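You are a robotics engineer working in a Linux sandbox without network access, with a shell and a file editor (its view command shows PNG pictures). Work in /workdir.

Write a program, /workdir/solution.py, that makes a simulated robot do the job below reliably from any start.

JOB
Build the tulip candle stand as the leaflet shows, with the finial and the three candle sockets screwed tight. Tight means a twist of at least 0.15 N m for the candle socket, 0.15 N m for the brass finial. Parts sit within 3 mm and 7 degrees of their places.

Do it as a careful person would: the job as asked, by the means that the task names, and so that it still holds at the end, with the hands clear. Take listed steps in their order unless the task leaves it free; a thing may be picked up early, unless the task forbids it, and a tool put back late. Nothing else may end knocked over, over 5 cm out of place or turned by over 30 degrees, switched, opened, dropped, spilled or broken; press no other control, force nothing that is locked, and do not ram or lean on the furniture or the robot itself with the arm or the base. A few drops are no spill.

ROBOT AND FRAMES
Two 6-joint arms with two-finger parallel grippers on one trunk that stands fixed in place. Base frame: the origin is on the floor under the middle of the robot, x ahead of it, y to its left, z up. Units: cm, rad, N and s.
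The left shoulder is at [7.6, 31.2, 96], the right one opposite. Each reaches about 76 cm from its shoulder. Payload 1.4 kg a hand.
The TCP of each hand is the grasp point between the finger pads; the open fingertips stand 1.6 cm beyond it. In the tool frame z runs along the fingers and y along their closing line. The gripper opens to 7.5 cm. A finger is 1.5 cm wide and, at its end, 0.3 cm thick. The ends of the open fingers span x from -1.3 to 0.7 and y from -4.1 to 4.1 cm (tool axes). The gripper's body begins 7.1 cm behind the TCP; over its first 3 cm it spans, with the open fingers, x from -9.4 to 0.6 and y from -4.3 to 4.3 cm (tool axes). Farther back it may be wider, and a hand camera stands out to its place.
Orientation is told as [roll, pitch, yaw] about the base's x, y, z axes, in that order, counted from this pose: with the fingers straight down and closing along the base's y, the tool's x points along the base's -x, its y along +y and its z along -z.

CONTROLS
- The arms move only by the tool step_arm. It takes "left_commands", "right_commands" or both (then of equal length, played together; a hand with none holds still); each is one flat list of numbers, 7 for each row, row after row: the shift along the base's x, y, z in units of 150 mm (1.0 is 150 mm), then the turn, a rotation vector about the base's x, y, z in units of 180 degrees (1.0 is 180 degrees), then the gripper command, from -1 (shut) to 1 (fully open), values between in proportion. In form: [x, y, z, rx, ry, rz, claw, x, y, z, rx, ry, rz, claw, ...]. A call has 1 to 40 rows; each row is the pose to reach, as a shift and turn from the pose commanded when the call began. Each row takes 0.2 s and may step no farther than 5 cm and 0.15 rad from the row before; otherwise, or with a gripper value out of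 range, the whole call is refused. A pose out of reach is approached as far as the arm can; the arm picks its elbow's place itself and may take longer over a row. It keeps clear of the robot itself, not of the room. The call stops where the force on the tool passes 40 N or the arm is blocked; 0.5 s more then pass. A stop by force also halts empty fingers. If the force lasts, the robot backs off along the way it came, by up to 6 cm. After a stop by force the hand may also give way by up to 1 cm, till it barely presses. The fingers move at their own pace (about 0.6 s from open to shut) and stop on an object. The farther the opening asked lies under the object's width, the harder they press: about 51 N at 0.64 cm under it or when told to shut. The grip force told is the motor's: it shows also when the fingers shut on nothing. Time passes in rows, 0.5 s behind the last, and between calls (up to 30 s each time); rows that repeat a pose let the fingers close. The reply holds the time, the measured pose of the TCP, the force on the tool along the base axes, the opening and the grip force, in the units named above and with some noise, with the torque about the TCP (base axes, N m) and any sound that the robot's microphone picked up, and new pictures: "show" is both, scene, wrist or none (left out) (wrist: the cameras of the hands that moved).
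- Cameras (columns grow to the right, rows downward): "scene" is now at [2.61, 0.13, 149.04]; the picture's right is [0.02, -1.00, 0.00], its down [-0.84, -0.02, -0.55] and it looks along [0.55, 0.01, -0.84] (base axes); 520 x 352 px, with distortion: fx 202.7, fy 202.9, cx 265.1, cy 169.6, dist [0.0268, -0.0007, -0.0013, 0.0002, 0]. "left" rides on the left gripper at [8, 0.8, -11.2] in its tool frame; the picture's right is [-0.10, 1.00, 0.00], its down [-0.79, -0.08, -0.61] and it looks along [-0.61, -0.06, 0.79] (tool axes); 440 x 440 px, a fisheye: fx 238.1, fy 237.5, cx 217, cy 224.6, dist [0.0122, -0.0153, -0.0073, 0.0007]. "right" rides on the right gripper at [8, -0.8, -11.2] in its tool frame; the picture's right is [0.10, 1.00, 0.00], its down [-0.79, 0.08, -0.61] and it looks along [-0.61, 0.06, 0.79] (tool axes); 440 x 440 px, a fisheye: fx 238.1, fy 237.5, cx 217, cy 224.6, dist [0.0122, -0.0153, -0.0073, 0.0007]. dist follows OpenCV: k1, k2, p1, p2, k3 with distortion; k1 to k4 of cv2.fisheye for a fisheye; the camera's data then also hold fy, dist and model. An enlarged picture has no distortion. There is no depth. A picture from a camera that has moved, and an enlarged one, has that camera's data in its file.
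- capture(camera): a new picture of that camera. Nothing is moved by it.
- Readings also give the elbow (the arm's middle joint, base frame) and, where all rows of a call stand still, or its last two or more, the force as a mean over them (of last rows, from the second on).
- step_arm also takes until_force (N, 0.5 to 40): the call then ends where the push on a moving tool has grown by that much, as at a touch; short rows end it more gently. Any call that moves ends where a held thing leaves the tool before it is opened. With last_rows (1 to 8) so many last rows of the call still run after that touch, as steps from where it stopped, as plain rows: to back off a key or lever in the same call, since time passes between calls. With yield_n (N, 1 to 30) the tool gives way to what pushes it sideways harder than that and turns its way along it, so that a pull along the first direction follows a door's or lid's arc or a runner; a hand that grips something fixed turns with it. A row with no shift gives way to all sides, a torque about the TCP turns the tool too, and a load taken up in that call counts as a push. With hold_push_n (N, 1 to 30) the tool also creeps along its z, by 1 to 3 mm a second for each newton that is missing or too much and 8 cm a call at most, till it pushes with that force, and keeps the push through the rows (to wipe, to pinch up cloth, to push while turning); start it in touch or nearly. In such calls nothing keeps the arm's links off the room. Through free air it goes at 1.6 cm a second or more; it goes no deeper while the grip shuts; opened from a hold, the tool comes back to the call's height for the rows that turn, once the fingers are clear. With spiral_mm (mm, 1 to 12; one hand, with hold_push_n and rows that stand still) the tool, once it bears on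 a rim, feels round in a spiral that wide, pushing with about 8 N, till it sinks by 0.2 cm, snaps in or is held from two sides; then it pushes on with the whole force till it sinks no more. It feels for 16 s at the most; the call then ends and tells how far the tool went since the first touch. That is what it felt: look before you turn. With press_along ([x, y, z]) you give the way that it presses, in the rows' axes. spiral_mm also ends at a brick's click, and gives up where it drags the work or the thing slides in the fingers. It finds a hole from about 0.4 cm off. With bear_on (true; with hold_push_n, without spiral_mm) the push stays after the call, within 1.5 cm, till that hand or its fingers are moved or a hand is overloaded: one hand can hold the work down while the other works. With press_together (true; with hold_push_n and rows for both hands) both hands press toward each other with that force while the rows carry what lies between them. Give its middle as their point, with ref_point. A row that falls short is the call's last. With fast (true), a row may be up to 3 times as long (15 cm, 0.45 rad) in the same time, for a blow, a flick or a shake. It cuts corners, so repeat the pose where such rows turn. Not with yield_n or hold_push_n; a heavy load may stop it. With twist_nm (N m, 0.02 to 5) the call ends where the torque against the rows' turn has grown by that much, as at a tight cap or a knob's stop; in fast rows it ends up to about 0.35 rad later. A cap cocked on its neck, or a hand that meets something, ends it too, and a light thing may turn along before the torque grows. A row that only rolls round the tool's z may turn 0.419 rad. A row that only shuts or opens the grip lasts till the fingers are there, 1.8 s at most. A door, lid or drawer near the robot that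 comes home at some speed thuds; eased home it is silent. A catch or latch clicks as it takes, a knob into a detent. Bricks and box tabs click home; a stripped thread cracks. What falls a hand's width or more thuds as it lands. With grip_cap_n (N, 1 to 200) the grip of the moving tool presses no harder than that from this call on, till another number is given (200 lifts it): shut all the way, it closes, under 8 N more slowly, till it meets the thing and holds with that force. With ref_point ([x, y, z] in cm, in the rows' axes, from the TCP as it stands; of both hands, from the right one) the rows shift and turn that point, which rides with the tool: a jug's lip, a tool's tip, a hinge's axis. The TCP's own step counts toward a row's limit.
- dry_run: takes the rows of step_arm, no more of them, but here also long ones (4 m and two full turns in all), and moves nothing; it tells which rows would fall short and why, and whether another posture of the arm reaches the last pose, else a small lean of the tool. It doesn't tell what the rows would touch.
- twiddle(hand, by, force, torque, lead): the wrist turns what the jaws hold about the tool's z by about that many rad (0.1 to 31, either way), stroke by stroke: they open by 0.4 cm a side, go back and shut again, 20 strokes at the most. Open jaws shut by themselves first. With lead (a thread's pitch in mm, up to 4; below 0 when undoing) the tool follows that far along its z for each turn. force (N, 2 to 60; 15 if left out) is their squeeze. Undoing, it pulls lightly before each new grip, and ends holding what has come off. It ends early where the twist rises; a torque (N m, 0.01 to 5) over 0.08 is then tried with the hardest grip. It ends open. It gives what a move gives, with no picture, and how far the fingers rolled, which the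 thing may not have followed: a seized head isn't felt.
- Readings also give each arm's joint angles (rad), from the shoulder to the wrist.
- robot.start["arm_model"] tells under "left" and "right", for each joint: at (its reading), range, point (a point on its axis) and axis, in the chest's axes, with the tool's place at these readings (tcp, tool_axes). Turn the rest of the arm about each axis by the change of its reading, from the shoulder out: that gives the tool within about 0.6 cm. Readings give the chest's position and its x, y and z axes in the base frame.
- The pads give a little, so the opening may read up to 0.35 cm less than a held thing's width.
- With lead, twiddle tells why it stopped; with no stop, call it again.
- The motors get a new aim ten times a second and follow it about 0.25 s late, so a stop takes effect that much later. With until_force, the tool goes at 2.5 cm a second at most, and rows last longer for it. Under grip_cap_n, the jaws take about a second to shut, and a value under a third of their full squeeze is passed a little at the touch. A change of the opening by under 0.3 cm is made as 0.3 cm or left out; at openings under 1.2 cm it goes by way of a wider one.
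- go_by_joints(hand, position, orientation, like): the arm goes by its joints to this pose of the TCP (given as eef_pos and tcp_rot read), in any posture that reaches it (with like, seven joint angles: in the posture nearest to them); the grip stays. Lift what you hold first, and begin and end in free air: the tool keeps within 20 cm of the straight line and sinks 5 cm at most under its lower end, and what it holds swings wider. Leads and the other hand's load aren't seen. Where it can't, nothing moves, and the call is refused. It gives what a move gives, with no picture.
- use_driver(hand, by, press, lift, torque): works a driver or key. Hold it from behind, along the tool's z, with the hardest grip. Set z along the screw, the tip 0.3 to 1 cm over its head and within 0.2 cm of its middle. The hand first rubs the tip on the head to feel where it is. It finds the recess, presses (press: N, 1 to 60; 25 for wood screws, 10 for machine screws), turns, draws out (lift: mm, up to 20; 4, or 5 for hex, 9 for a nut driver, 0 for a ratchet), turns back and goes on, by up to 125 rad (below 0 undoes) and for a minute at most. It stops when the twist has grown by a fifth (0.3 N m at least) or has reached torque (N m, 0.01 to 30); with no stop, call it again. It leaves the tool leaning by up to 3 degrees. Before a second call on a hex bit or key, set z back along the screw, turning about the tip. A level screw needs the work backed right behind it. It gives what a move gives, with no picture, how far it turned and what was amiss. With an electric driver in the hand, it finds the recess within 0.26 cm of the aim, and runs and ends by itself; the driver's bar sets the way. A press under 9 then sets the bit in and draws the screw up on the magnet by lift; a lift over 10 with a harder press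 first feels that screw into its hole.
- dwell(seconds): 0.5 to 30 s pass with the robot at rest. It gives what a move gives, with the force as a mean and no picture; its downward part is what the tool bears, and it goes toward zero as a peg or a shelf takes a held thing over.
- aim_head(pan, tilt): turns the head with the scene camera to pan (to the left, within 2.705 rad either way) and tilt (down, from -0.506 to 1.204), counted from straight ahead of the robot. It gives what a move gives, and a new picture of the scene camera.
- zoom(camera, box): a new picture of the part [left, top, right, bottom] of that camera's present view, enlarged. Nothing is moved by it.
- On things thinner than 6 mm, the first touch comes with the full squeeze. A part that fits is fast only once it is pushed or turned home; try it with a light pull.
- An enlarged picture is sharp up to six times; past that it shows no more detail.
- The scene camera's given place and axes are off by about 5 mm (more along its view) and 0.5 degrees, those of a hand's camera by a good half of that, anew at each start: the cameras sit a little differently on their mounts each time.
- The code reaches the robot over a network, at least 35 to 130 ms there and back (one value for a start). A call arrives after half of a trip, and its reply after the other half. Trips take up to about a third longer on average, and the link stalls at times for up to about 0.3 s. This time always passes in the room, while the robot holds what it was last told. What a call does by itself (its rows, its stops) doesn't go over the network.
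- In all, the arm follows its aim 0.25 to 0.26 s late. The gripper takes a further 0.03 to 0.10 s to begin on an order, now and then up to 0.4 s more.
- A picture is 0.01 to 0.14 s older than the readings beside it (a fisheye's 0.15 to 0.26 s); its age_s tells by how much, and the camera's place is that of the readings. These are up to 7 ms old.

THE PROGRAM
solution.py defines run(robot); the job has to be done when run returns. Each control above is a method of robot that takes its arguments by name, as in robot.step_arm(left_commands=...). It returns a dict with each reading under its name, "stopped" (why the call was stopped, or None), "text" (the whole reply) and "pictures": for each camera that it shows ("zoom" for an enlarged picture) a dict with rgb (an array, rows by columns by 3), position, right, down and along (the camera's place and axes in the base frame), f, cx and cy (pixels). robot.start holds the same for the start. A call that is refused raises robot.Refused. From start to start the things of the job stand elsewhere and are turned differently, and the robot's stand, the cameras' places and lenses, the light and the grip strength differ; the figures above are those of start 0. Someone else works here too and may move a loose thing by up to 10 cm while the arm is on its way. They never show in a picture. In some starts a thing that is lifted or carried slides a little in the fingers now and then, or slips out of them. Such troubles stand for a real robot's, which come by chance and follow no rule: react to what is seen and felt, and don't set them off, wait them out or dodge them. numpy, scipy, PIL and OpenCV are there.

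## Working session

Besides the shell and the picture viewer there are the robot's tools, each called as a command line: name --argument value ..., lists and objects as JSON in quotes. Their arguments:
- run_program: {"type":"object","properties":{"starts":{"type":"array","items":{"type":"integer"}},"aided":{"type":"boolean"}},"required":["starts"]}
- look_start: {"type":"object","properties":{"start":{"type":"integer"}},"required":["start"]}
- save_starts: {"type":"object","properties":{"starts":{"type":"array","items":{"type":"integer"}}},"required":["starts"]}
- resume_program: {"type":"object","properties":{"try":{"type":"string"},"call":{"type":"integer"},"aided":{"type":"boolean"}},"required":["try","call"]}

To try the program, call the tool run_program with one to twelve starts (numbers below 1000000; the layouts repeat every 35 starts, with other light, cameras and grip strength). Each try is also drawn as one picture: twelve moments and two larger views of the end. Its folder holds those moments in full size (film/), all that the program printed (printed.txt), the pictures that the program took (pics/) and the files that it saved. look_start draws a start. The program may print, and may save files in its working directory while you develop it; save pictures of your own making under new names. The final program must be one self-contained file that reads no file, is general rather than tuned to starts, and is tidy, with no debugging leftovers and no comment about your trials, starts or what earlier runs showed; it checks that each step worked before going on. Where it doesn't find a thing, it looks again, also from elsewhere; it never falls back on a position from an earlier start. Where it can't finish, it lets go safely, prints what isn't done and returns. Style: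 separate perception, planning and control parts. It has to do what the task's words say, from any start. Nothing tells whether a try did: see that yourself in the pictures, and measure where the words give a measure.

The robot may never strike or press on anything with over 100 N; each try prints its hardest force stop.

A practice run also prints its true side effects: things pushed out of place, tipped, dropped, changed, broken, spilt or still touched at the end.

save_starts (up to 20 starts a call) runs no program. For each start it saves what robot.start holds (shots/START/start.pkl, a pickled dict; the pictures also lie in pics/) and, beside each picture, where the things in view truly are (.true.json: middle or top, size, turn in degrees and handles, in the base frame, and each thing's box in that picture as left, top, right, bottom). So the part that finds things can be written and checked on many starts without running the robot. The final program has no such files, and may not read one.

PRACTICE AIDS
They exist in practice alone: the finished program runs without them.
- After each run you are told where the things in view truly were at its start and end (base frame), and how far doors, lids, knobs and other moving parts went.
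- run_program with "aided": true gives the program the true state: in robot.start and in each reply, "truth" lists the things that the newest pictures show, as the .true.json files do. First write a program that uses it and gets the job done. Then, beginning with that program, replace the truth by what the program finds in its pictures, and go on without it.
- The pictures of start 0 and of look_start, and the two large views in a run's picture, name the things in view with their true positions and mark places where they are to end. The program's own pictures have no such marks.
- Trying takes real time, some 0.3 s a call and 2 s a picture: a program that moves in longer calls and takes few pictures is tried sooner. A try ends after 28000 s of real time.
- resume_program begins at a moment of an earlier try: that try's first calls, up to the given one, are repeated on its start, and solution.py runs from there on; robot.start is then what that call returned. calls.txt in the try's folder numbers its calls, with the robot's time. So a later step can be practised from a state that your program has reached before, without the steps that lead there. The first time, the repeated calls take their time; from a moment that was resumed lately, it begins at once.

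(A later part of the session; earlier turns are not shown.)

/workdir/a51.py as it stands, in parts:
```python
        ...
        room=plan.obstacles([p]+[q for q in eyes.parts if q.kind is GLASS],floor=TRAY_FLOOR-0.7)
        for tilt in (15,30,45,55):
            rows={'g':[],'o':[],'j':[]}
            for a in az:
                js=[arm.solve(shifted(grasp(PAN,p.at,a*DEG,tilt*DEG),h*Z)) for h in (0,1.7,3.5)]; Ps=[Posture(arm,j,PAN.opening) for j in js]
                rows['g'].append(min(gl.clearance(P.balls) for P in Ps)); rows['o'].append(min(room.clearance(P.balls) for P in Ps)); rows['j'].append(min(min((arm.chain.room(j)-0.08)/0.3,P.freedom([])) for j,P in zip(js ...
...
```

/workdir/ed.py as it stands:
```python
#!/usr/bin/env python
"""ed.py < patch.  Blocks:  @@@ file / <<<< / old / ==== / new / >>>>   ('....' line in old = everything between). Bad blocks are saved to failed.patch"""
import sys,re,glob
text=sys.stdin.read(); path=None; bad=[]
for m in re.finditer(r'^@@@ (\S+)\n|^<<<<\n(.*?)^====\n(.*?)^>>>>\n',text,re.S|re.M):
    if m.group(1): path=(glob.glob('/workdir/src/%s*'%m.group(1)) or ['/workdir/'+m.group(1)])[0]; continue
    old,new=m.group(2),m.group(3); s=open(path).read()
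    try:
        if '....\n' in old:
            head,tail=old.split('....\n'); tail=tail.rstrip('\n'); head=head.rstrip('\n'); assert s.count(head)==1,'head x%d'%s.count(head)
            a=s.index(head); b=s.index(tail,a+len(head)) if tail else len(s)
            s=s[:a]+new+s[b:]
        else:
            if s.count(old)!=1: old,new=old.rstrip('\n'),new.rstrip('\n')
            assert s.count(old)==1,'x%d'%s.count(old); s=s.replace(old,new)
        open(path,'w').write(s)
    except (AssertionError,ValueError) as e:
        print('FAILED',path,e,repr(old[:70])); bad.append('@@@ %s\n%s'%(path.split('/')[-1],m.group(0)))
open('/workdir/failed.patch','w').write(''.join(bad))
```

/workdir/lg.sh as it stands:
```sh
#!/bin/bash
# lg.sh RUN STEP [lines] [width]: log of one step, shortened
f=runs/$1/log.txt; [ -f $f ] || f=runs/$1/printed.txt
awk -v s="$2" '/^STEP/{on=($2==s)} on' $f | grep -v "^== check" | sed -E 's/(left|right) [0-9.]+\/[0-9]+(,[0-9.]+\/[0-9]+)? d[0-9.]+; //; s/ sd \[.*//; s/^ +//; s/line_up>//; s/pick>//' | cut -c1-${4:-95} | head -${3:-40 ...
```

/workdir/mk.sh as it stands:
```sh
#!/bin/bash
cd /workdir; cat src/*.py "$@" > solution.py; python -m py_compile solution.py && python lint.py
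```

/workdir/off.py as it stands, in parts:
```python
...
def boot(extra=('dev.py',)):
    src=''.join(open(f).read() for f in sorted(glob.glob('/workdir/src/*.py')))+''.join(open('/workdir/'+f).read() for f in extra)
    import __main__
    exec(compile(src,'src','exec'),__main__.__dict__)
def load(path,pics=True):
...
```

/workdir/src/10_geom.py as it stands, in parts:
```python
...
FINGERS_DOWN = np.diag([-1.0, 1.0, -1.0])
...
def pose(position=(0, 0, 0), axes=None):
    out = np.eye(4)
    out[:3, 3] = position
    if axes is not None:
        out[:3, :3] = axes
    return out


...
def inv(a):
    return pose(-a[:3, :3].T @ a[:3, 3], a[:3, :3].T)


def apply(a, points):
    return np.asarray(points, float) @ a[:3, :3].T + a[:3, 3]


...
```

```bash
cd /workdir; cat a45.py; cat > a52.py <<'E'
"how far did the loose glasses move before they were picked"
import sys,pickle,glob,numpy as np
for d in sorted(glob.glob('runs/029_start*')):
    f=open(d+'/rec.pkl','rb'); n=0; first=None; last=None; out=[]
    while True:
        try: name,args,r=pickle.load(f)
        except Exception: break
        n+=1
        gl=[np.array(t['centre']) for t in (r.get('truth') or []) if t['name']=='red tulip glass'] if isinstance(r,dict) else []
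        if first is None and len(gl)==3: last=first=np.array(sorted(gl,key=lambda g:g[0]))
        if first is not None:
            for g in gl:
                k=np.argmin(np.linalg.norm(last-g,axis=1)); dd=np.linalg.norm(last[k]-g)
                if 0.04<dd and g[2]<80 and len(out)<6: out.append('%d:g%d %s'%(n,k,np.round(g-last[k],2))); last=last.copy(); last[k]=g
    print(d[9:],out)
E
python a52.py; grep -h "STEP pan\|choose_fetch.*at" runs/029_start177/log.txt | grep -A1 "STEP pan"
```

```text
"track of true places of things by name over the calls"
import sys,off,numpy as np
run,name=sys.argv[1:3]; lo,hi=map(int,sys.argv[3:5])
R=off.load('runs/%s/rec.pkl'%run,False); last=None
for i,(n,kw,r) in enumerate(R):
    if lo<=i<=hi and r.get('truth'):
        ts=sorted([tuple(t['centre'])+(t.get('tilt',0),) for t in r['truth'] if name in t['name'] and 'tray' not in t['name']])
        if ts and ts!=last: print(i,'%.1f'%r['clock'] if 'clock' in r else '',n,kw.get('camera'),ts); last=ts
start175 []
start177 []
start179 []
start181 []
start183 []
start185 []
start187 []
start189 []
start55 []
start57 []
start64 []
start65 []
STEP pan1 clock 876 [43.   3.6 88.2]
    choose_fetch right at [ 39.  -26.6  74.7] tilt 30 az -20
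STEP pan2 clock 952 [50.5 -9.  88.3]
    choose_fetch right at [ 47.8 -26.6  74.8] tilt 30 az -29
STEP pan3 clock 1025 [36.1 -9.2 88.3]
    choose_fetch right at [ 56.6 -26.7  74.8] tilt 30 az -29
```

```bash
cd /workdir; cat > a52.py <<'E'
"how far did the loose glasses move before they were picked"
import sys,off,glob,numpy as np
for d in sorted(glob.glob('runs/029_start*')):
    R=off.load(d+'/rec.pkl',False); first=None; out=[]
    for n,(name,kw,r) in enumerate(R):
        gl=[np.array(t['centre']) for t in (r.get('truth') or []) if t['name']=='red tulip glass']
        if first is None and len(gl)==3: last=first=np.array(sorted(gl,key=lambda g:g[0]))
        if first is not None:
            for g in gl:
                k=np.argmin(np.linalg.norm(last-g,axis=1)); dd=np.linalg.norm(last[k]-g)
                if 0.04<dd and g[2]<80 and len(out)<6: out.append('%d:g%d %s'%(n,k,np.round(g-last[k],2))); last=last.copy(); last[k]=g
    print(d[9:],first is not None,out)
E
python a52.py
```

```text
start175 True ['370:g0 [ 0.  -0.1  0. ]', '378:g0 [0.  0.1 0. ]', '446:g2 [ 0.  -0.1  0. ]', '447:g2 [0.  0.1 0. ]', '1026:g0 [ 0.  -0.2  0. ]', '1076:g1 [0.  0.1 0. ]']
start177 True ['477:g2 [ 0.  -0.1  0. ]', '479:g2 [0.  0.1 0. ]', '1224:g2 [ 0.  -0.1  0. ]']
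start179 True []
start181 True ['806:g0 [0.1 0.  0. ]']
start183 True ['625:g0 [-11.3 -10.   -1.5]', '626:g0 [-1978.9 -1070.4 -6080.5]', '709:g2 [ 0.  -0.1  0. ]', '711:g2 [0.  0.1 0. ]', '1436:g1 [0.  0.1 0. ]']
start185 True ['423:g1 [ 0.  -0.1  0. ]', '427:g1 [0.  0.1 0. ]', '466:g2 [ 0.  -0.1  0. ]', '467:g2 [0.  0.1 0. ]', '1043:g0 [0.1 0.  0. ]', '1085:g1 [ 0.  -0.1  0. ]']
start187 True ['435:g1 [0.  0.  0.1]', '437:g1 [ 0.   0.  -0.1]', '443:g1 [0.  0.1 0. ]', '482:g1 [ 0.1 -0.1  0. ]']
start189 True ['372:g0 [ 0.  -0.1  0. ]', '375:g0 [0.  0.1 0. ]', '417:g0 [ 0.  -0.1  0. ]', '417:g1 [ 0.2 -0.2  0. ]', '450:g2 [ 0.  -0.1  0. ]', '452:g2 [0.  0.1 0. ]']
start55 True ['378:g0 [-1989.8 -1076.3 -6081.6]', '378:g1 [ 0.  -0.1  0. ]', '461:g2 [0.  0.1 0. ]', '1084:g1 [ 0.  -0.1  0. ]', '1120:g2 [ 0.  -0.1  0. ]']
start57 True ['359:g0 [ 0.  -0.1  0. ]', '360:g0 [0.  0.1 0. ]', '1020:g0 [0.  0.1 0. ]']
start64 True ['1130:g0 [0.1 0.1 0. ]', '1174:g1 [0.1 0.  0. ]', '1217:g2 [ 0.  -0.1  0. ]']
start65 True ['474:g1 [0.  0.1 0. ]', '475:g1 [ 0.  -0.1  0. ]', '477:g1 [0.  0.1 0. ]', '516:g2 [0.1 0.  0. ]', '1207:g2 [0.  0.1 0. ]']
```

```bash
cd /workdir; cat > /tmp/p <<'E'
@@@ 50
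<<<<
# Sections through a finger: where along the tool's z, how far it reaches along its x, and how thick it is there.
....
# How far forward, sideways and up the plate
====
# Sections through a finger's hull: where along the tool's z, how far it reaches along its x, and how thick it is there.
FINGER_HULL = [*np.linspace((1.45, -0.43, 0.3), (-5.3, -9.3, 2.45), 9), (-6.8, -9.3, 2.45)]
>>>>
E
./ed.py < /tmp/p; ./mk.sh; sed -i 's/js=\[arm.solve(shifted(grasp(PAN,p.at,a\*DEG,tilt\*DEG),h\*Z)) for h in (0,1.7,3.5)\];/js=[arm.solve(shifted(grasp(PAN,p.at,a*DEG,tilt*DEG),h*Z)) for h in (0,1.7,3.5)]; js=[arm.joints if j is None else j for j in js];/; s/for tilt in (15,30,45,55)/for tilt in (0,10,20,30,40,50)/; s/\[:2\]:$/[:1]:/' a51.py; python a51.py 0 0 7; grep -n "def solve" -A 8 src/60_arm.py
```

```text
unused globals []
unused members ['np']
unknown attrs ['Refused', 'apply', 'as_euler', 'as_matrix', 'as_rotvec', 'default_rng', 'equations', 'from_euler', 'from_matrix', 'from_rotvec', 'laplace', 'start', 'uniform']
long lines 0
0 lost [] nearest x 36.4 17 s
   glass [ 37.8 -33.2]
   glass [ 55.1 -34.1]
   glass [ 46.5 -33.7]
   wax pan [ 46.8 -24.2]
   wax pan [ 55.5 -24.6]
   wax pan [ 38.1 -23.8]
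   candle socket [ 47.2 -16.5]
   candle socket [ 55.9 -17. ]
   candle socket [ 38.6 -16.1]
pan [ 38.1 -23.8] bearing 10.926010851518514
       -100   -90   -80   -70   -60   -50   -40   -30   -20   -10     0    10    20    30    40    50    60    70    80    90   100
g  0   -0.7  -0.7  -1.3  -2.5  -2.1  -2.3  -1.5  -0.6  -1.1  -0.6   0.5   0.6   1.1   2.0   3.0   3.2   2.5   2.2   2.2   2.2   2.2
o  0    0.4   0.5   0.2  -0.2  -0.2  -0.3  -0.3  -0.2   0.3   0.8   0.8   0.8   0.3  -0.2  -0.3  -0.3  -0.2  -0.2   0.2   0.5   0.4
j  0    0.6   1.2   1.8   2.3   2.4   2.6   2.5   2.5   2.5   2.5   2.4   2.4   2.4   2.4   2.5   2.5   2.5   2.6   2.5   2.3   1.9
g 10   -0.3  -0.1  -0.6  -1.4  -1.6  -1.8  -1.2  -0.5   0.1  -0.1   0.5   0.3   0.3   0.8   1.6   2.4   1.3   0.7   0.7   0.7   0.7
o 10    0.4   0.5   0.3   0.1  -0.3  -0.4  -0.4  -0.2   0.3   0.8   0.8   0.8   0.3  -0.2  -0.4  -0.4  -0.3   0.1   0.3   0.5   0.4
j 10    0.3   0.9   1.4   2.0   2.2   2.2   2.2   2.2   2.2   2.2   2.2   2.2   2.2   2.2   2.2   2.2   2.2   2.2   2.2   2.1   1.6
g 20    1.0   1.3   0.8  -0.1  -0.4  -0.9  -0.9  -0.3   0.1   0.5   0.5   0.3  -0.2  -0.2   0.4   0.9   1.0  -0.4  -1.2  -1.2  -0.9
o 20    0.3   0.5   0.3   0.1  -0.3  -0.4  -0.3  -0.2   0.2   0.8   0.8   0.8   0.2  -0.2  -0.3  -0.4  -0.3   0.1   0.3   0.5   0.3
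j 20   -0.1   0.5   1.1   1.7   2.0   1.9   1.7   1.7   1.6   1.5   1.5   1.5   1.5   1.5   1.6   1.6   1.7   1.8   1.9   1.8   1.2
g 30    2.6   3.1   2.2   1.5   1.0   0.3  -0.2  -0.0   0.3   0.5   0.5   0.3  -0.2  -0.9  -0.7  -0.6  -0.2  -0.1  -0.5  -0.8  -0.3
o 30    0.3   0.5   0.3   0.1  -0.3  -0.3  -0.4  -0.3   0.2   0.6   0.8   0.6   0.2  -0.3  -0.4  -0.3  -0.3   0.1   0.3   0.5   0.3
j 30   -0.5   0.1   0.7   1.4   1.8   1.6   1.4   1.2   1.0   0.9   0.9   0.8   0.9   0.9   1.0   1.2   1.3   1.6   1.8   1.5   0.9
g 40    4.1   4.6   3.9   3.3   2.6   1.6   0.9   0.5   0.6   0.7   0.5   0.3  -0.2  -1.0  -1.8  -1.9  -1.9  -1.3  -0.9  -1.1  -0.7
o 40    0.3   0.5   0.3   0.1  -0.3  -0.3  -0.4  -0.4   0.2   0.4   0.8   0.4   0.2  -0.4  -0.4  -0.3  -0.3   0.1   0.3   0.5   0.3
j 40   -1.0  -0.4   0.3   1.0   1.8   1.4   1.1   0.8   0.6   0.4   0.3   0.2   0.3   0.4   0.5   0.7   1.0   1.3   1.7   1.1   0.4
g 50    5.5   6.1   5.4   4.8   4.1   3.1   2.2   1.5   1.1   1.0   0.7   0.3  -0.2  -0.9  -2.0  -2.9  -2.9  -2.6  -2.2  -2.4  -1.9
o 50    0.3   0.5   0.3   0.1  -0.1  -0.3  -0.3  -0.4   0.1   0.2   0.7   0.2   0.1  -0.4  -0.3  -0.3  -0.1   0.1  -0.6  -0.6  -0.6
j 50   -1.5  -0.9  -0.3   0.5   1.4   1.3   0.8   0.5   0.1  -0.1  -0.2  -0.3  -0.2  -0.1   0.1   0.4   0.8   1.2   1.5   0.7  -0.1
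7 lost [] nearest x 26.3 12 s
   glass [ 45.2 -39.1]
   glass [ 36.5 -39.5]
   wax pan [ 44.6 -29.6]
   wax pan [ 35.9 -30.1]
   candle socket [ 44.2 -21.9]
   candle socket [ 35.5 -22.4]
   wax pan [ 26.8 -30.3]
   glass [ 27.4 -39.6]
   candle socket [ 26.3 -22.6]
pan [ 26.8 -30.3] bearing -0.8463714515881748
       -100   -90   -80   -70   -60   -50   -40   -30   -20   -10     0    10    20    30    40    50    60    70    80    90   100
g  0   -1.5  -0.7  -0.6  -1.8  -2.4  -2.6  -2.1  -1.0  -0.3  -0.7   0.3   0.3   0.7   1.3   2.3   3.3   2.8   2.3   2.3   2.2   2.2
o  0    0.7   0.8   0.7   0.3  -0.2  -0.2  -0.4  -0.3  -0.2   0.4   0.8   0.8   0.1  -0.4  -0.3  -0.4  -0.2  -0.0   0.4   0.8   0.8
j  0    0.4   0.5   0.6   0.7   0.8   0.9   0.9   1.0   0.7   0.4   0.3   0.4   0.7   1.0   0.9   0.8   0.8   0.7   0.6   0.5   0.4
g 10   -0.6   0.3  -0.1  -0.9  -1.6  -1.7  -1.7  -1.1  -0.4   0.2   0.4   0.4   0.1   0.3   1.0   1.9   1.9   1.0   0.7   0.7   0.7
o 10    0.7   0.8   0.8   0.4   0.2  -0.2  -0.4  -0.3  -0.2   0.3   0.8   0.8   0.1  -0.3  -0.4  -0.3  -0.0   0.2   0.5   0.8   0.8
j 10    0.4   0.4   0.4   0.4   0.4   0.4  -0.0  -1.1  -1.8  -2.2  -2.3  -2.2  -1.8  -1.1  -0.0   0.4   0.4   0.4   0.4   0.4   0.4
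g 20    0.5   1.4   1.1   0.3  -0.4  -0.6  -1.1  -0.8  -0.3   0.1   0.4   0.3  -0.0  -0.4  -0.2   0.6   1.0   0.4  -0.8  -1.2  -1.2
o 20    0.7   0.8   0.8   0.6   0.3  -0.2  -0.3  -0.4  -0.2   0.2   0.8   0.7   0.0  -0.2  -0.3  -0.3  -0.0   0.4   0.7   0.8   0.8
j 20    0.5   0.5   0.4   0.3   0.2   0.1  -1.4  -2.7  -3.6  -4.1  -4.3  -4.1  -3.6  -2.7  -1.4   0.1   0.2   0.3   0.4   0.5   0.4
g 30    2.0   2.9   2.6   1.8   1.2   0.6  -0.1  -0.3  -0.1   0.3   0.4   0.3   0.0  -0.6  -1.1  -0.8  -0.6  -0.1  -0.3  -0.6  -0.5
o 30    0.7   0.8   0.8   0.6   0.2  -0.2  -0.3  -0.3  -0.3   0.2   0.7   0.5  -0.0  -0.3  -0.3  -0.3  -0.0   0.4   0.7   0.8   0.8
j 30   -0.1   0.5   0.4   0.2  -0.0  -0.9  -2.6  -3.9  -4.9  -5.6  -5.8  -5.6  -4.9  -3.9  -2.6  -0.9  -0.0   0.2   0.4   0.4  -0.2
g 40    3.7   4.4   4.2   3.5   2.9   2.1   1.2   0.6   0.4   0.5   0.6   0.3   0.0  -0.6  -1.5  -1.9  -1.9  -1.8  -1.0  -1.1  -1.0
o 40    0.6   0.8   0.8   0.6   0.2  -0.2  -0.4  -0.4  -0.4   0.2   0.5   0.3  -0.0  -0.4  -0.4  -0.3  -0.0   0.4   0.7   0.8   0.8
j 40   -0.7  -0.1   0.5   0.2  -0.1  -1.5  -3.3  -4.8  -5.9  -6.6  -6.8  -6.6  -5.9  -4.8  -3.3  -1.5  -0.1   0.3   0.4  -0.2  -0.8
g 50    5.2   5.9   5.7   5.1   4.4   3.6   2.6   1.8   1.2   0.9   0.8   0.5   0.0  -0.6  -1.4  -2.6  -2.9  -2.9  -2.2  -2.5  -2.4
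o 50    0.2   0.5   0.4   0.6   0.2  -0.1  -0.4  -0.3  -0.4   0.1   0.3   0.1   0.0  -0.4  -0.3  -0.3  -0.0   0.4  -0.3  -0.6  -0.6
j 50   -1.3  -0.8  -0.2   0.4  -0.1  -1.9  -3.8  -5.3  -9.0  -9.0  -9.0  -9.0  -9.0  -5.3  -3.8  -1.9   0.0   0.4  -0.3  -0.9  -1.4
182:    def solve(self, goal, near=None):
183-        """The joint readings at which the tool truly is at the goal, or None."""
184-        joints = self.chain.inverse(goal, None if near is None else near + self.offsets)
185-        return None if joints is None else joints - self.offsets
186-
187-    def tool_at(self, joints):
188-        return self.chain.forward(joints + self.offsets)[0]
189-
190-    def give(self, joints, force, torque=(0, 0, 0)):
```

```bash
cd /workdir; cat src/60_arm.py | sed -n 120,324p; ./lg.sh 029_start177 pan1 22 200
```

```text
        self.camera = Frame(self, inv(self.reading) @ camera_pose(self.lens), spread(0.28, 0.35))

    def read(self, reply):
        """Takes in the readings of a reply."""
        side = self.side
        if side + '_eef_pos' in reply:
            axes = Rotation.from_euler('xyz', reply[side + '_tcp_rot']).as_matrix() @ FINGERS_DOWN
            self.update(pose(reply[side + '_eef_pos'], axes), np.array(reply[side + '_joint angles'], float)[Chain.USED])
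            self.force = np.array(reply.get(side + '_mean force', reply[side + '_force']), float)
            self.torque = np.array(reply[side + '_wrist_torque'], float)
            self.width = reply[side + '_grip_width']

    def update(self, reading, coarse):
        """Takes in the tool's pose as read, which tells the joints more finely than their own readings do."""
        joints = self.chain.inverse(reading, coarse)
        joints = coarse if joints is None else joints
        if self.joints is not None:
            travel = np.maximum(np.abs(joints - self.joints) - 0.001, 0)
            self.lash = np.clip(self.lash + np.sign(joints - self.joints) * travel / 0.002, -1, 1)
            backlash = 0.0004 * np.minimum(travel / 0.01, 1) + 0.00015
            wander = (0.0015 * np.sqrt(travel) + 0.004 * min(np.linalg.norm(travel), 2.0)) * (1, 1, 1, 1.5, 1.5, 1.5)
            self.estimate.loosen(self.block, np.hypot(backlash, wander))
        self.reading, self.joints, self.cached = reading, joints, (None, None)

    def loosen(self, share):
        """Gives up a share of what was learnt about the offsets."""
        self.estimate.loosen(self.block, share * self.OFFSETS)

    def approve(self):
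        """Notes the offsets, and their deviations, with which a step has worked."""
        self.proven = self.offsets, np.sqrt(np.diag(self.estimate.cov)[self.block])

    def fall_back(self):
        """Goes back to the offsets with which a step last worked, and trusts them less."""
        offsets, deviations = self.proven
        self.estimate.restart(self.block, np.hypot(deviations, 0.3 * self.OFFSETS), value=offsets)

    @property
    def offsets(self):
        return self.estimate.mean[self.block]

    def posture(self):
        if self.cached[0] is not self.estimate.mean:
            self.cached = self.estimate.mean, self.chain.forward(self.joints + self.offsets - self.BACKLASH * self.lash)
        return self.cached[1]

    @property
    def at(self):
        return self.posture()[0]

    def slope(self):
        rows = np.zeros((6, len(self.estimate.mean)))
        rows[:, self.block] = self.posture()[1]
        return rows

    @property
    def shape(self):
        width = round(self.width, 2)
        if width not in self.shapes:
            self.shapes = {width: gripper_shape(width)}
        return self.shapes[width]

    def solve(self, goal, near=None):
        """The joint readings at which the tool truly is at the goal, or None."""
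        joints = self.chain.inverse(goal, None if near is None else near + self.offsets)
        return None if joints is None else joints - self.offsets

    def tool_at(self, joints):
        return self.chain.forward(joints + self.offsets)[0]

    def give(self, joints, force, torque=(0, 0, 0)):
        """By how much the aims must lead the joints for the tool to exert a force and a torque."""
        return self.chain.forward(joints)[1].T @ np.r_[np.asarray(force) / 100, torque] / self.STIFFNESS

    def track(self, path, joints=None):
        """The joint readings along a path of tool poses that begins at some readings, or else where the arm is."""
        joints = self.joints if joints is None else joints
        track, least = [], min(0.025, self.chain.room(joints) - 0.01)
        for goal in path:
            joints = self.solve(goal, joints)
            if self.chain.room(joints) < least:
                raise NoWay('the %s arm does not reach' % self.side)
            track.append(joints)
        return track

    def aims_for(self, track, push):
        """Aims that make the joints follow a track in spite of friction and backlash while the tool exerts a push."""
        reached, way, aims = self.joints - self.BACKLASH * self.lash, self.way.copy(), []
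        aim = self.aim - self.lead
        for count, joints in enumerate(track, 1):
            moves = np.abs(joints - reached) > np.where(np.sign(joints - reached) == way, 0.0003, 0.0008)
            way = np.where(moves, np.sign(joints - reached), way)
            reached = np.where(moves, joints, reached)
            aim = np.where(moves, joints + self.BACKLASH * way + self.play.lag(way, joints), aim)
            lead = self.lead + (self.give(joints, push) - self.lead) * min(1.0, count / min(len(track), 4))
            aims.append(aim + lead)
        return aims, way, lead

    def send(self, aims, openings=None, **options):
        """Plays joint aims as rows of step_arm; tells why it was stopped, if it was."""
        openings = [self.opening] * len(aims) if openings is None else openings
        rows, last = [], self.aim
        for aim, opening in zip(aims, openings):
            step = difference(self.chain.forward(aim)[0], self.chain.forward(last)[0])
            parts = math.ceil(max(np.linalg.norm(step[:3]) / 4.6, np.linalg.norm(step[3:]) / 0.14, 0.5))
            rows += [(last + (aim - last) * (k + 1) / parts, opening) for k in range(parts)]
            last = aim
        for first in range(0, len(rows), 40):
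            origin, commands = self.chain.forward(self.aim)[0], []
            for aim, opening in rows[first:first + 40]:
                step = difference(self.chain.forward(aim)[0], origin)
                commands += [*(step[:3] / 15), *(step[3:] / math.pi), 2 * opening / FULL_OPENING - 1]
            reply = self.link.call('step_arm', **{self.side + '_commands': [float(c) for c in commands]}, **options)
            self.aim, self.opening = aim, opening
            if reply['stopped']:
                self.aim, self.lead = self.joints, np.zeros(6)
                return reply['stopped']
            if any('out of reach' in key for key in reply):
                self.aim = self.joints + self.lead + self.play.lag(self.way, self.joints)
                if np.abs(aim - self.aim).max() > 0.04:
                    return 'the %s arm fell short' % self.side
        return None

    def play_aims(self, aims, openings=None, **options):
        stopped = self.send(aims + aims[-1:], openings and openings + openings[-1:], **options)
        if stopped:
            raise Stop(stopped)

    def follow(self, track, push=None, openings=None, **options):
        """Moves along a track of joint readings: in touch, with a push in newtons, or else in free air."""
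        before = self.joints
        aims, self.way, self.lead = self.aims_for(track, self.bearing_force if push is None else push)
        self.play_aims(aims, openings, **options)
        self.play.drift(0.0005 + 0.004 * min(1.0, np.abs(self.joints - before).max()))
        if push is None:
            surprise = self.aim - self.joints - self.lead - self.play.lag(self.way, self.joints)
            if np.abs(surprise).max() > 0.05:
                self.aim = self.aim - surprise
            else:
                self.play.learn(self.way, surprise, (self.joints - before) * self.way > 0.004)

    @property
    def bearing_force(self):
        return Z * (self.held.kind.weight if self.held else 0.0)

    def move(self, goal, stride=1.5, push=None, **options):
        self.follow(self.track(line(self.at, goal, stride)), push, **options)

    def settle(self, goal, point, weights, tolerance, tries=6):
        """Creeps to a nearby goal with the joints that promise the least weighted error at a point of the tool.

        If the tool comes to bear on something, it gives up and eases off.
        """
        first, borne = self.aim, self.force[2]
        for _ in range(tries):
            carry = weights[:, None] * lever(self.at[:3, :3] @ point)
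            error, slope = carry @ difference(goal, self.at), carry @ self.posture()[1]
            if np.linalg.norm(error) < tolerance:
                return
            lag, bias = self.aim - self.joints - self.lead, self.play.lag(0, self.joints)
            friction, options = self.play.lag(1, self.joints) - bias, []
            for count in (1, 2, 3, 4):
                for used in map(list, combinations(range(6), count)):
                    step = np.zeros(6)
                    step[used] = np.linalg.solve(slope[:, used].T @ slope[:, used] + 4 * np.eye(count), slope[:, used].T @ error)
                    slack = np.maximum(0.75 * friction - np.sign(step) * (lag - bias), 0)
                    scatter = np.abs(np.sign(step)) * (0.001 + 0.08 * slack)
                    cost = np.sum((slope @ step - error) ** 2) + np.sum((slope * scatter) ** 2)
                    options.append((cost, step, slack))
            _, step, slack = min(options, key=lambda option: option[0])
            if self.chain.room(self.joints + step) < 0.02:
                return
            self.way = np.where(step != 0, np.sign(step), self.way)
            self.play_aims([self.aim + step + np.sign(step) * slack])
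            if self.force[2] > max(borne, 0) + 5.5:
                return self.play_aims([first])

    def bear(self, push):
        """Exerts a push where the hand is."""
        self.follow([self.joints] * 3, push)

    def slacken(self, goal):
        """Eases off all pushes, toward a pose in which the tool is borne by what it holds."""
        joints = self.track([goal])[0]
        end, self.way, self.lead = joints + self.play.lag(0, joints), np.zeros(6), np.zeros(6)
        self.play_aims([self.aim + (end - self.aim) * share for share in eased(6)])

    def grip(self, opening, squeeze=None):
        """Opens or shuts the fingers where the hand is."""
        options = {} if squeeze in (None, self.squeeze) else {'grip_cap_n': squeeze}
        self.squeeze = squeeze or self.squeeze
        opening = min(opening, FULL_OPENING)
        self.play_aims([self.aim], [opening], **options)

    def grips(self, kind):
        """Whether the fingers are shut on something as wide as a kind of part."""
        return self.opening == 0 and abs(self.width + 0.08 - 2 * kind.grip_radius) < 0.28

    def park_at(self, goal):
        """Goes to a pose in free air by the robot's own joint motion, which also tells the aim exactly."""
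        joints = self.chain.inverse(goal)
        angles = Rotation.from_matrix(goal[:3, :3] @ FINGERS_DOWN).as_euler('xyz')
        self.link.call('go_by_joints', hand=self.side, position=[float(v) for v in goal[:3, 3]],
                       orientation=[float(v) for v in angles], like=[float(v) for v in np.insert(joints, 2, 0)])
        self.aim, self.way, self.lead = joints, np.sign(joints - self.joints), np.zeros(6)
STEP pan1 clock 876 [43.   3.6 88.2]
choose_fetch right at [ 39.  -26.6  74.7] tilt 30 az -20
#97 approach>check_round: glass 0.68/447 d4.3; glass 0.63/296 d4.4; pan 0.56/372 d4.6; pan 0.60/368 d4.6; socket 0.61/170 d4.7; socket 0.64/189 d4.9
#98 approach: glass 0.87/79 d1.4; pan 0.48/367 d1.4; pan 0.58/360 d1.6; socket 0.66/85 d1.6
#99 approach: pan 0.44/363 d0.3
clasp w 5.50 sq 20
#100 pick: pan 0.48/346 d0.5
#101 pick retry: pan 0.48/346 d0.5
#102 line_up: pan 0.54/349,0.63/187 d2.6; foot 0.71/164,0.64/299 d3.4; branch 0.70/198,0.60/250 d3.0; disc 0.74/56,0.77/104 d2.7
inspect miss [-0.6  5.9 56.1  0.8  0.7  0. ]
#103 poise: pan 0.52/348,0.57/234 d0.5; foot 0.00/4,0.70/74 d0.1; branch 0.74/127,0.63/210 d0.1
inspect miss [ 0.9 -2.9 20.6 -1.  -0.4  0. ]
align [-0.9  0.8 14.4 -0.7 -0.3  0. ]
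align [-0.7  0.7  5.4 -0.6 -0.5  0. ]
#104 lower: pan 0.52/340,0.54/236 d0.3; foot 0.51/26,0.74/169 d2.6; branch 0.68/117,0.60/152 d2.2
inspect miss [-0.2  0.4  0.6 -0.6  0.3  0. ]
#105 check_seated: foot 0.78/70,0.72/207 d2.0; branch 0.74/114,0.62/183 d1.7; pan 0.53/358,0.62/308 d2.1
inspect miss [ 0.2  0.   0.6 -0.6  0.6  0. ]
```

```bash
cd /workdir; cat dev.py
```

```text
# ---------------------------------------------------------------- development hooks
import pickle, time, os, traceback, sys
from PIL import Image
np.set_printoptions(precision=2, suppress=True, linewidth=200)
MM = np.array([10, 10, 10, 1 / DEG, 1 / DEG, 1 / DEG])
REC = []; SHOT = [0]; TAG = ['']
def packed(r):
    if not r.get('pictures'): return r
    return dict(r, pictures={k: dict(p, rgb=cv2.imencode('.png', np.ascontiguousarray(p['rgb']))[1].tobytes()) for k, p in r['pictures'].items()})
def watch(s, r):
    for line in r.get('text', '').splitlines():
        if any(w in line.lower() for w in ('sound', 'heard', 'crack', 'thud', 'click')): print('   [call %d: %s]' % (s.n, line[:150]))
class Recorder:
    def __init__(s, robot):
        s.r = robot; s.start = robot.start; s.Refused = robot.Refused; s.n = 0; s.clock = robot.start['clock']; s.last = robot.start; s.truth = {}
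        s.f = open('rec.pkl', 'wb'); pickle.dump(('start', {}, robot.start), s.f)
    def __getattr__(s, name):
        def call(**kw):
            if s.n > LIMIT: raise KeyboardInterrupt('call limit')
            r = getattr(s.r, name)(**kw); s.n += 1; s.last = r; s.clock = r.get('clock', s.clock)
            if s.f.tell() > 30e6: s.f.close(); s.f = open('rec.pkl.%05d' % s.n, 'wb')
            pickle.dump((name, kw, packed(r)), s.f); s.f.flush(); watch(s, r)
            if r.get('truth'): s.truth = {i: t for i, t in enumerate(list(r['truth']) + list(s.truth.values())[:16])}
            if any('out of reach' in k for k in r): print('   [call %d fell short]' % s.n)
            if r.get('stopped'): print('   [call %d stopped: %s]' % (s.n, r['stopped']))
            return r
        return call
def overlay(fit, pic, scale=1.0):
    im = cv2.resize(pic.rgb, None, fx=scale, fy=scale, interpolation=cv2.INTER_CUBIC)
    for b in fit.bodies:
        s = fit.sighting(pic, b, 300)
        col = (0, 255, 255) if isinstance(b, Arm) else (255, 0, 255) if isinstance(b.parent, Arm) else (0, 255, 0)
        for u in s.pixels:
            cv2.circle(im, tuple(int(round(16 * x)) for x in (u + 0.5) * scale - 0.5), 14, col, -1, cv2.LINE_AA, 4)
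    return im[::-1, ::-1] if pic.camera.at[2, 1] > 0 else im
def name_of(b): return b.side if isinstance(b, Arm) else b.kind.name.split()[-1] if hasattr(b, 'kind') else 'holder'
_run = Eyes.fit
def report(fit, t0=None):
    if not fit.bodies or QUIET[0]: return fit
    TAG[0] = '>'.join([f.name for f in traceback.extract_stack() if f.name in TRACED][-2:]) + TAG[0][-6:] * TAG[0].endswith(' retry') * (t0 == 1)
    SHOT[0] += 1; text = []; now = fit.estimate.save(); cam = fit.pictures[0].camera
    fit.estimate.restore(fit.prior); before = [inv(cam.at) @ b.at for b in fit.bodies]; fit.estimate.restore(now)
    for b, p in zip(fit.bodies, before):
        sups = [(lambda s: '%.2f/%d' % (s.support(), len(s)))(fit.sighting(pic, b)) for pic in fit.pictures]
        if any(not x.endswith('/0') for x in sups):
            text.append('%s %s d%.1f' % (name_of(b), ','.join(sups), 10 * np.linalg.norm((inv(cam.at) @ b.at)[:3, 3] - p[:3, 3])))
    print('  #%d %s: %s' % (SHOT[0], TAG[0], '; '.join(text[:18 if any(w in TAG[0] for w in ('missing', 'survey', 'check_round')) else 5])))
    ims = [np.ascontiguousarray(overlay(fit, p)) for p in fit.pictures]
    h = max(i.shape[0] for i in ims)
    im = np.hstack([np.pad(i, ((0, h - i.shape[0]), (0, 0), (0, 0))) for i in ims])
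    cv2.putText(im, '%d %s' % (SHOT[0], TAG[0]), (4, 18), 0, 0.6, (255, 255, 0), 2)
    Image.fromarray(im).save('f%03d.jpg' % SHOT[0], quality=88)
    return fit
Eyes.fit = lambda *a, **k: report(_run(*a, **k))
_retry = Fit.retry
def retry_logged(fit, *a, **k):
    TAG[0] += ' retry'; return report(_retry(fit, *a, **k), 1)
Fit.retry = retry_logged
def things(reply):
    t = reply.get('truth', [])
    return t
class _P(pickle.Pickler):
    def persistent_id(s, o):
        if isinstance(o, Recorder): return 'robot'
        if isinstance(o, (type, Kind, Shape)):
            for k, v in globals().items():
                if v is o and (k.isupper() or isinstance(o, type)): return 'g:' + k if not (isinstance(o, type) and o.__module__ != __name__) else None
            if isinstance(o, Shape):
                for k, v in globals().items():
                    if isinstance(v, Kind) and v.shape is o: return 's:' + k
                    if isinstance(v, Kind) and v.stored is o: return 't:' + k
        return None
def _pic_state(p): return {k: v for k, v in p.__dict__.items() if k not in ('slope', 'maps', 'tints')}
def _pic_set(p, d):
    p.__dict__.update(d); p.maps = {}
    tone = cv2.GaussianBlur(np.sqrt(p.rgb.astype(np.float32) + 12), (0, 0), 0.9)
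    p.slope = [cv2.Sobel(tone, cv2.CV_32F, *order, ksize=3) / 8 for order in ((1, 0), (0, 1))]
Picture.__getstate__, Picture.__setstate__ = _pic_state, _pic_set
def checkpoint(job, name):
    with open('ck_%s.pkl' % name, 'wb') as f: _P(f).dump((job, SHOT[0], job.robot.n, job.robot.clock))
    print('== checkpoint %s at call %d' % (name, job.robot.n))
def restore(robot, path):
    class U(pickle.Unpickler):
        def persistent_load(s, p):
            return robot if p == 'robot' else globals()[p[2:]] if p[0] == 'g' else globals()[p[2:]].shape if p[0] == 's' else globals()[p[2:]].stored
    job, SHOT[0], robot.n, _ = U(open(path, 'rb')).load()
    if not hasattr(job.arms[0], 'proven'):
        job.eyes.doubts = []
        for arm in job.arms: arm.approve(); arm.shapes = {}
    return job

TRACED = 'straighten review_thread find_stand survey need calibrate approach pick line_up poise feed lower check_seated screw tow missing search_with examine check_round'.split()
JOB = [None]
def traced(cls, name, after):
    inner = getattr(cls, name)
    def outer(self, *a, **k):
        out = inner(self, *a, **k); text = after(self, out, *a, **k)
        if text: print('   ', name, text)
        return out
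    setattr(cls, name, outer)
def F(v): return np.array2string(np.asarray(v, float), precision=1, suppress_small=True, separator=' ')
traced(Hands, 'inspect', lambda s, out, part, seat, r: 'miss %s sd %s' % (F(seat.miss(part) * MM), F(part.doubt(seat.parent)[:3] * 10)))
traced(Hands, 'align', lambda s, out, arm, seat, *a: F(seat.miss(arm.held) * MM))
traced(Hands, 'clasp', lambda s, out, arm, kind, sq: 'w %.2f sq %d' % (arm.width, sq) if not (kind.screws and sq == kind.squeeze and arm.held is None and kind in [p.kind for p in s.eyes.stand]) else '')
traced(Hands, 'turn', lambda s, out, arm, seat, angle: '%s %d deg T %s f %s w %.2f az %d' % (out, angle / DEG, arm.torque, F(arm.force), arm.width, attitude(arm.at)[0] / DEG))
traced(Hands, 'clasp', lambda *a: TW.clear())
traced(Hands, 'tighten', lambda s, out, arm, seat, angle: '%s T %s w %.2f miss %.1f' % ('TIGHT' if out is None else 'free', TW, arm.width, 10 * seat.miss(seat.part)[2]))
TW = []
traced(Arm, 'follow', lambda s, out, *a, **k: TW.append(round(float(s.torque[2]), 2)))
traced(Hands, 'start_thread', lambda s, out, arm, seat: '%s miss %s f %s' % (out, F(seat.miss(arm.held) * MM), F(arm.force)))
traced(Planner, 'choose_fetch', lambda s, out, *a: out and '%s at %s tilt %d az %d' % (out[0].side, F(out[1].at[:3, 3]), out[2] / DEG + .5, out[3] / DEG))
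traced(Planner, 'choose_tow', lambda s, out, *a: out and '%s %s' % (out[0].side, [(F(p[:2, 3]), round(azimuth_of(p[:3, 0]) / DEG)) for p in out[2][::6]]))
traced(Planner, 'choose_stroke', lambda s, out, arm, seat: out[1] and '%s tilt %d angle %d' % (arm.side, out[1] / DEG + .5, out[3] / DEG + .5))
traced(Eyes, 'adopt', lambda s, out, part, m: bool(s.background) and '%s %s lean %d yaw %d score %.2f' % (part.kind, F(m.at[:3, 3]), lean_of(m.at) / DEG, part.yaw / DEG, m.score))
def nearest_truth(part):
    ts = [t for t in JOB[0].robot.truth.values() if part.kind.name.split()[-1] in t['name']]
    t = min(ts, key=lambda t: np.linalg.norm(np.array(t['centre'][:2]) - part.middle[:2]), default=None)
    return t and (t['centre'], t.get('tilt'), t.get('yaw'))
QUIET = [False]
_examine = Eyes.examine
def examine_logged(s, part, pictures):
    QUIET[0] = True
    try: _examine(s, part, pictures)
    finally: QUIET[0] = False
    report(Fit(s.estimate, pictures, [part], [*s.arms, *s.parts]))
    print('    examined', part.kind, 'OK' if part in s.parts else 'REJECTED', F(part.middle), 'lean %d yaw %d' % (lean_of(part.at) / DEG, part.yaw / DEG), nearest_truth(part))
Eyes.examine = examine_logged
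traced(Eyes, 'survey', lambda s, out: 'lost %s foot %s' % ([p.kind for p in s.lost], F(s.foot.at[:3, 3])))
traced(Arm, 'move', lambda s, out, *a, **k: any(f.name == 'feed' for f in traceback.extract_stack()[-5:-2]) and s.held and min((F(t.miss(s.held)[:3] * 10) for t in JOB[0].seats[BRANCH] if np.linalg.norm(t.miss(s.held)[:2]) < 1), default=''))
def true_skews(job):
    T = job.robot.last.get('truth') or []; foot = [t for t in T if 'foot' in t['name']]; bs = [t for t in T if t['name'] == 'brass branch']
    if not (foot and bs): return ''
    tr = [min(bs, key=lambda t: np.linalg.norm(np.array(t['centre']) - s.part.middle)) for s in job.seats[BRANCH]]
    return 'truth %s foot %s %s' % ([round((t['yaw'] - foot[0]['yaw'] - 30) % 120 - 60) for t in tr], foot[0]['centre'][:2], foot[0]['yaw'])
traced(Eyes, 'look_over', lambda s, out: 'skew %s foot %s %.1f %s' % (F([t.part.skew / DEG for t in JOB[0].seats[BRANCH]]), np.round(s.foot.at[:2, 3], 2), s.foot.yaw / DEG, true_skews(JOB[0])))
NUDGE = []
traced(Arm, 'follow', lambda s, out, *a, **k: NUDGE.append((s.at[:3, 3], s.force)))
traced(Hands, 'clasp', lambda s, out, arm, *a: (NUDGE.clear(), NUDGE.append((arm.at[:3, 3], arm.force)))[0])
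def nudge_text(s, out, arm, seat, skew, beyond):
    y = seat.parent.seat.at[:3, 1]
    return "%.1f+%.1f %s branch %d az %d moved %s force %s" % (abs(skew) * 66, beyond * 10, arm.side, JOB[0].seats[BRANCH].index(seat.parent.seat), wrap(attitude(arm.at)[0] - azimuth_of(seat.parent.at[:3, 0])) / DEG,
        F([10 * y @ (p - NUDGE[0][0]) for p, f in NUDGE[1:-1]]), F([y @ f for p, f in NUDGE[1:-1]]))
traced(Hands, 'straighten', nudge_text)
_insist = Job.insist; COUNT = [0]
def insist(job, step, *a):
    name = step.__name__ if step.__name__ != 'mount' else '%s%d' % (a[0].kind.name.split()[-1], sum(s.done for s in job.seats[a[0].kind]) + 1)
    if step.__name__ == 'mount': checkpoint(job, name)
    print('STEP', name, 'clock %.0f' % job.robot.clock, F(a[0].at[:3, 3]) if step.__name__ == 'mount' else ''); sys.stdout.flush()
    if STOP_AT and name == STOP_AT: raise Trouble('dev stop')
    return _insist(job, step, *a)
Job.insist = insist
STOP_AT = None; LIMIT = 1700
_prepare = Job.prepare
Job.prepare = lambda job: None if job.seats else _prepare(job)
def run(robot):
    robot = Recorder(robot); real = sys.stdout; sys.stdout = open('log.txt', 'w', buffering=1)
    try:
        if robot.start['clock'] > 0: job = restore(robot, open('/workdir/resume.txt').read().strip())
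        else: job = Job(robot); job.robot = robot
        JOB[0] = job; print('first call', robot.n)
        try: job.build()
        except Trouble as trouble: print('Giving up:', trouble)
        job.finish(); print('clock', robot.clock)
    except BaseException: traceback.print_exc(file=sys.stdout)
    sys.stdout.close(); sys.stdout = real; step = ''; shown = 0
    lines = open('log.txt').read().splitlines()
    for line in lines:
        if line.startswith('STEP'): step = line.split()[1]
        if line.startswith(('Trouble', 'Giving')) and shown < 12: print(step, line[:100]); shown += 1
    print('\n'.join(l[:150] for l in (lines[-6:] if any('Traceback' in l for l in lines) else lines[-2:])))
```

```bash
cd /workdir; cat > a53.py <<'E'
"sideways error at the end of the descent (as undone by the settling) at each pan and disc pick"
import sys,off,glob,numpy as np
off.boot(())
def P(r,s): return pose(r[s+'_eef_pos'],Rotation.from_euler('xyz',r[s+'_tcp_rot']).as_matrix()@FINGERS_DOWN)
A=[]
for d in sorted(glob.glob('runs/029_start*')):
    R=off.load(d+'/rec.pkl',False); out=[]
    for n,(name,kw,r) in enumerate(R):
        for s in ('right',):
            if name=='step_arm' and s+'_commands' in kw and kw[s+'_commands'][-1]==-1 and abs(r[s+'_grip_width']-5.5)<0.15 and R[n-1][2].get(s+'_grip_width',0)>7 and r[s+'_eef_pos'][2]<78.5:
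                k=max(i for i in range(n) if R[i][0]=='zoom'); j=max(i for i in range(k) if R[i][0]=='step_arm')
                a,b=P(R[j][2],s),P(R[n-1][2] if R[n-1][0]=='step_arm' else R[j][2],s); D=inv(b)@a
                e=[(apply(D,p)-p)[1] for p in (np.array([0,0,1.4]),np.array([-3,-6,-5.3]))]; out.append('%.2f/%.2f'%tuple(e)); A.append(e)
    print(d[9:],out)
A=np.array(A); print(A.mean(0),A.std(0),np.abs(A).max(0))
E
python a53.py
```

```text
start175 ['0.02/0.04', '0.22/0.18']
start177 ['-0.03/-0.07', '0.17/0.08', '0.10/0.05']
start179 ['0.02/0.01']
start181 ['0.26/0.21', '-0.06/-0.05', '-0.17/-0.10']
start183 ['0.19/0.16', '0.02/0.04']
start185 ['-0.14/-0.09', '0.01/0.00', '-0.08/-0.06']
start187 ['0.18/0.12', '-0.01/-0.00', '0.02/0.01']
start189 ['0.09/0.07', '0.06/0.04', '0.02/0.01']
start55 ['0.11/0.11', '-0.10/-0.04', '0.04/0.04']
start57 ['-0.02/-0.04', '0.15/0.10']
start64 ['-0.04/-0.08', '0.02/-0.00']
start65 ['0.06/0.07', '0.17/0.11', '-0.16/-0.04']
[0.03777174 0.02821419] [0.1090628  0.08018635] [0.25913781 0.21498467]
```

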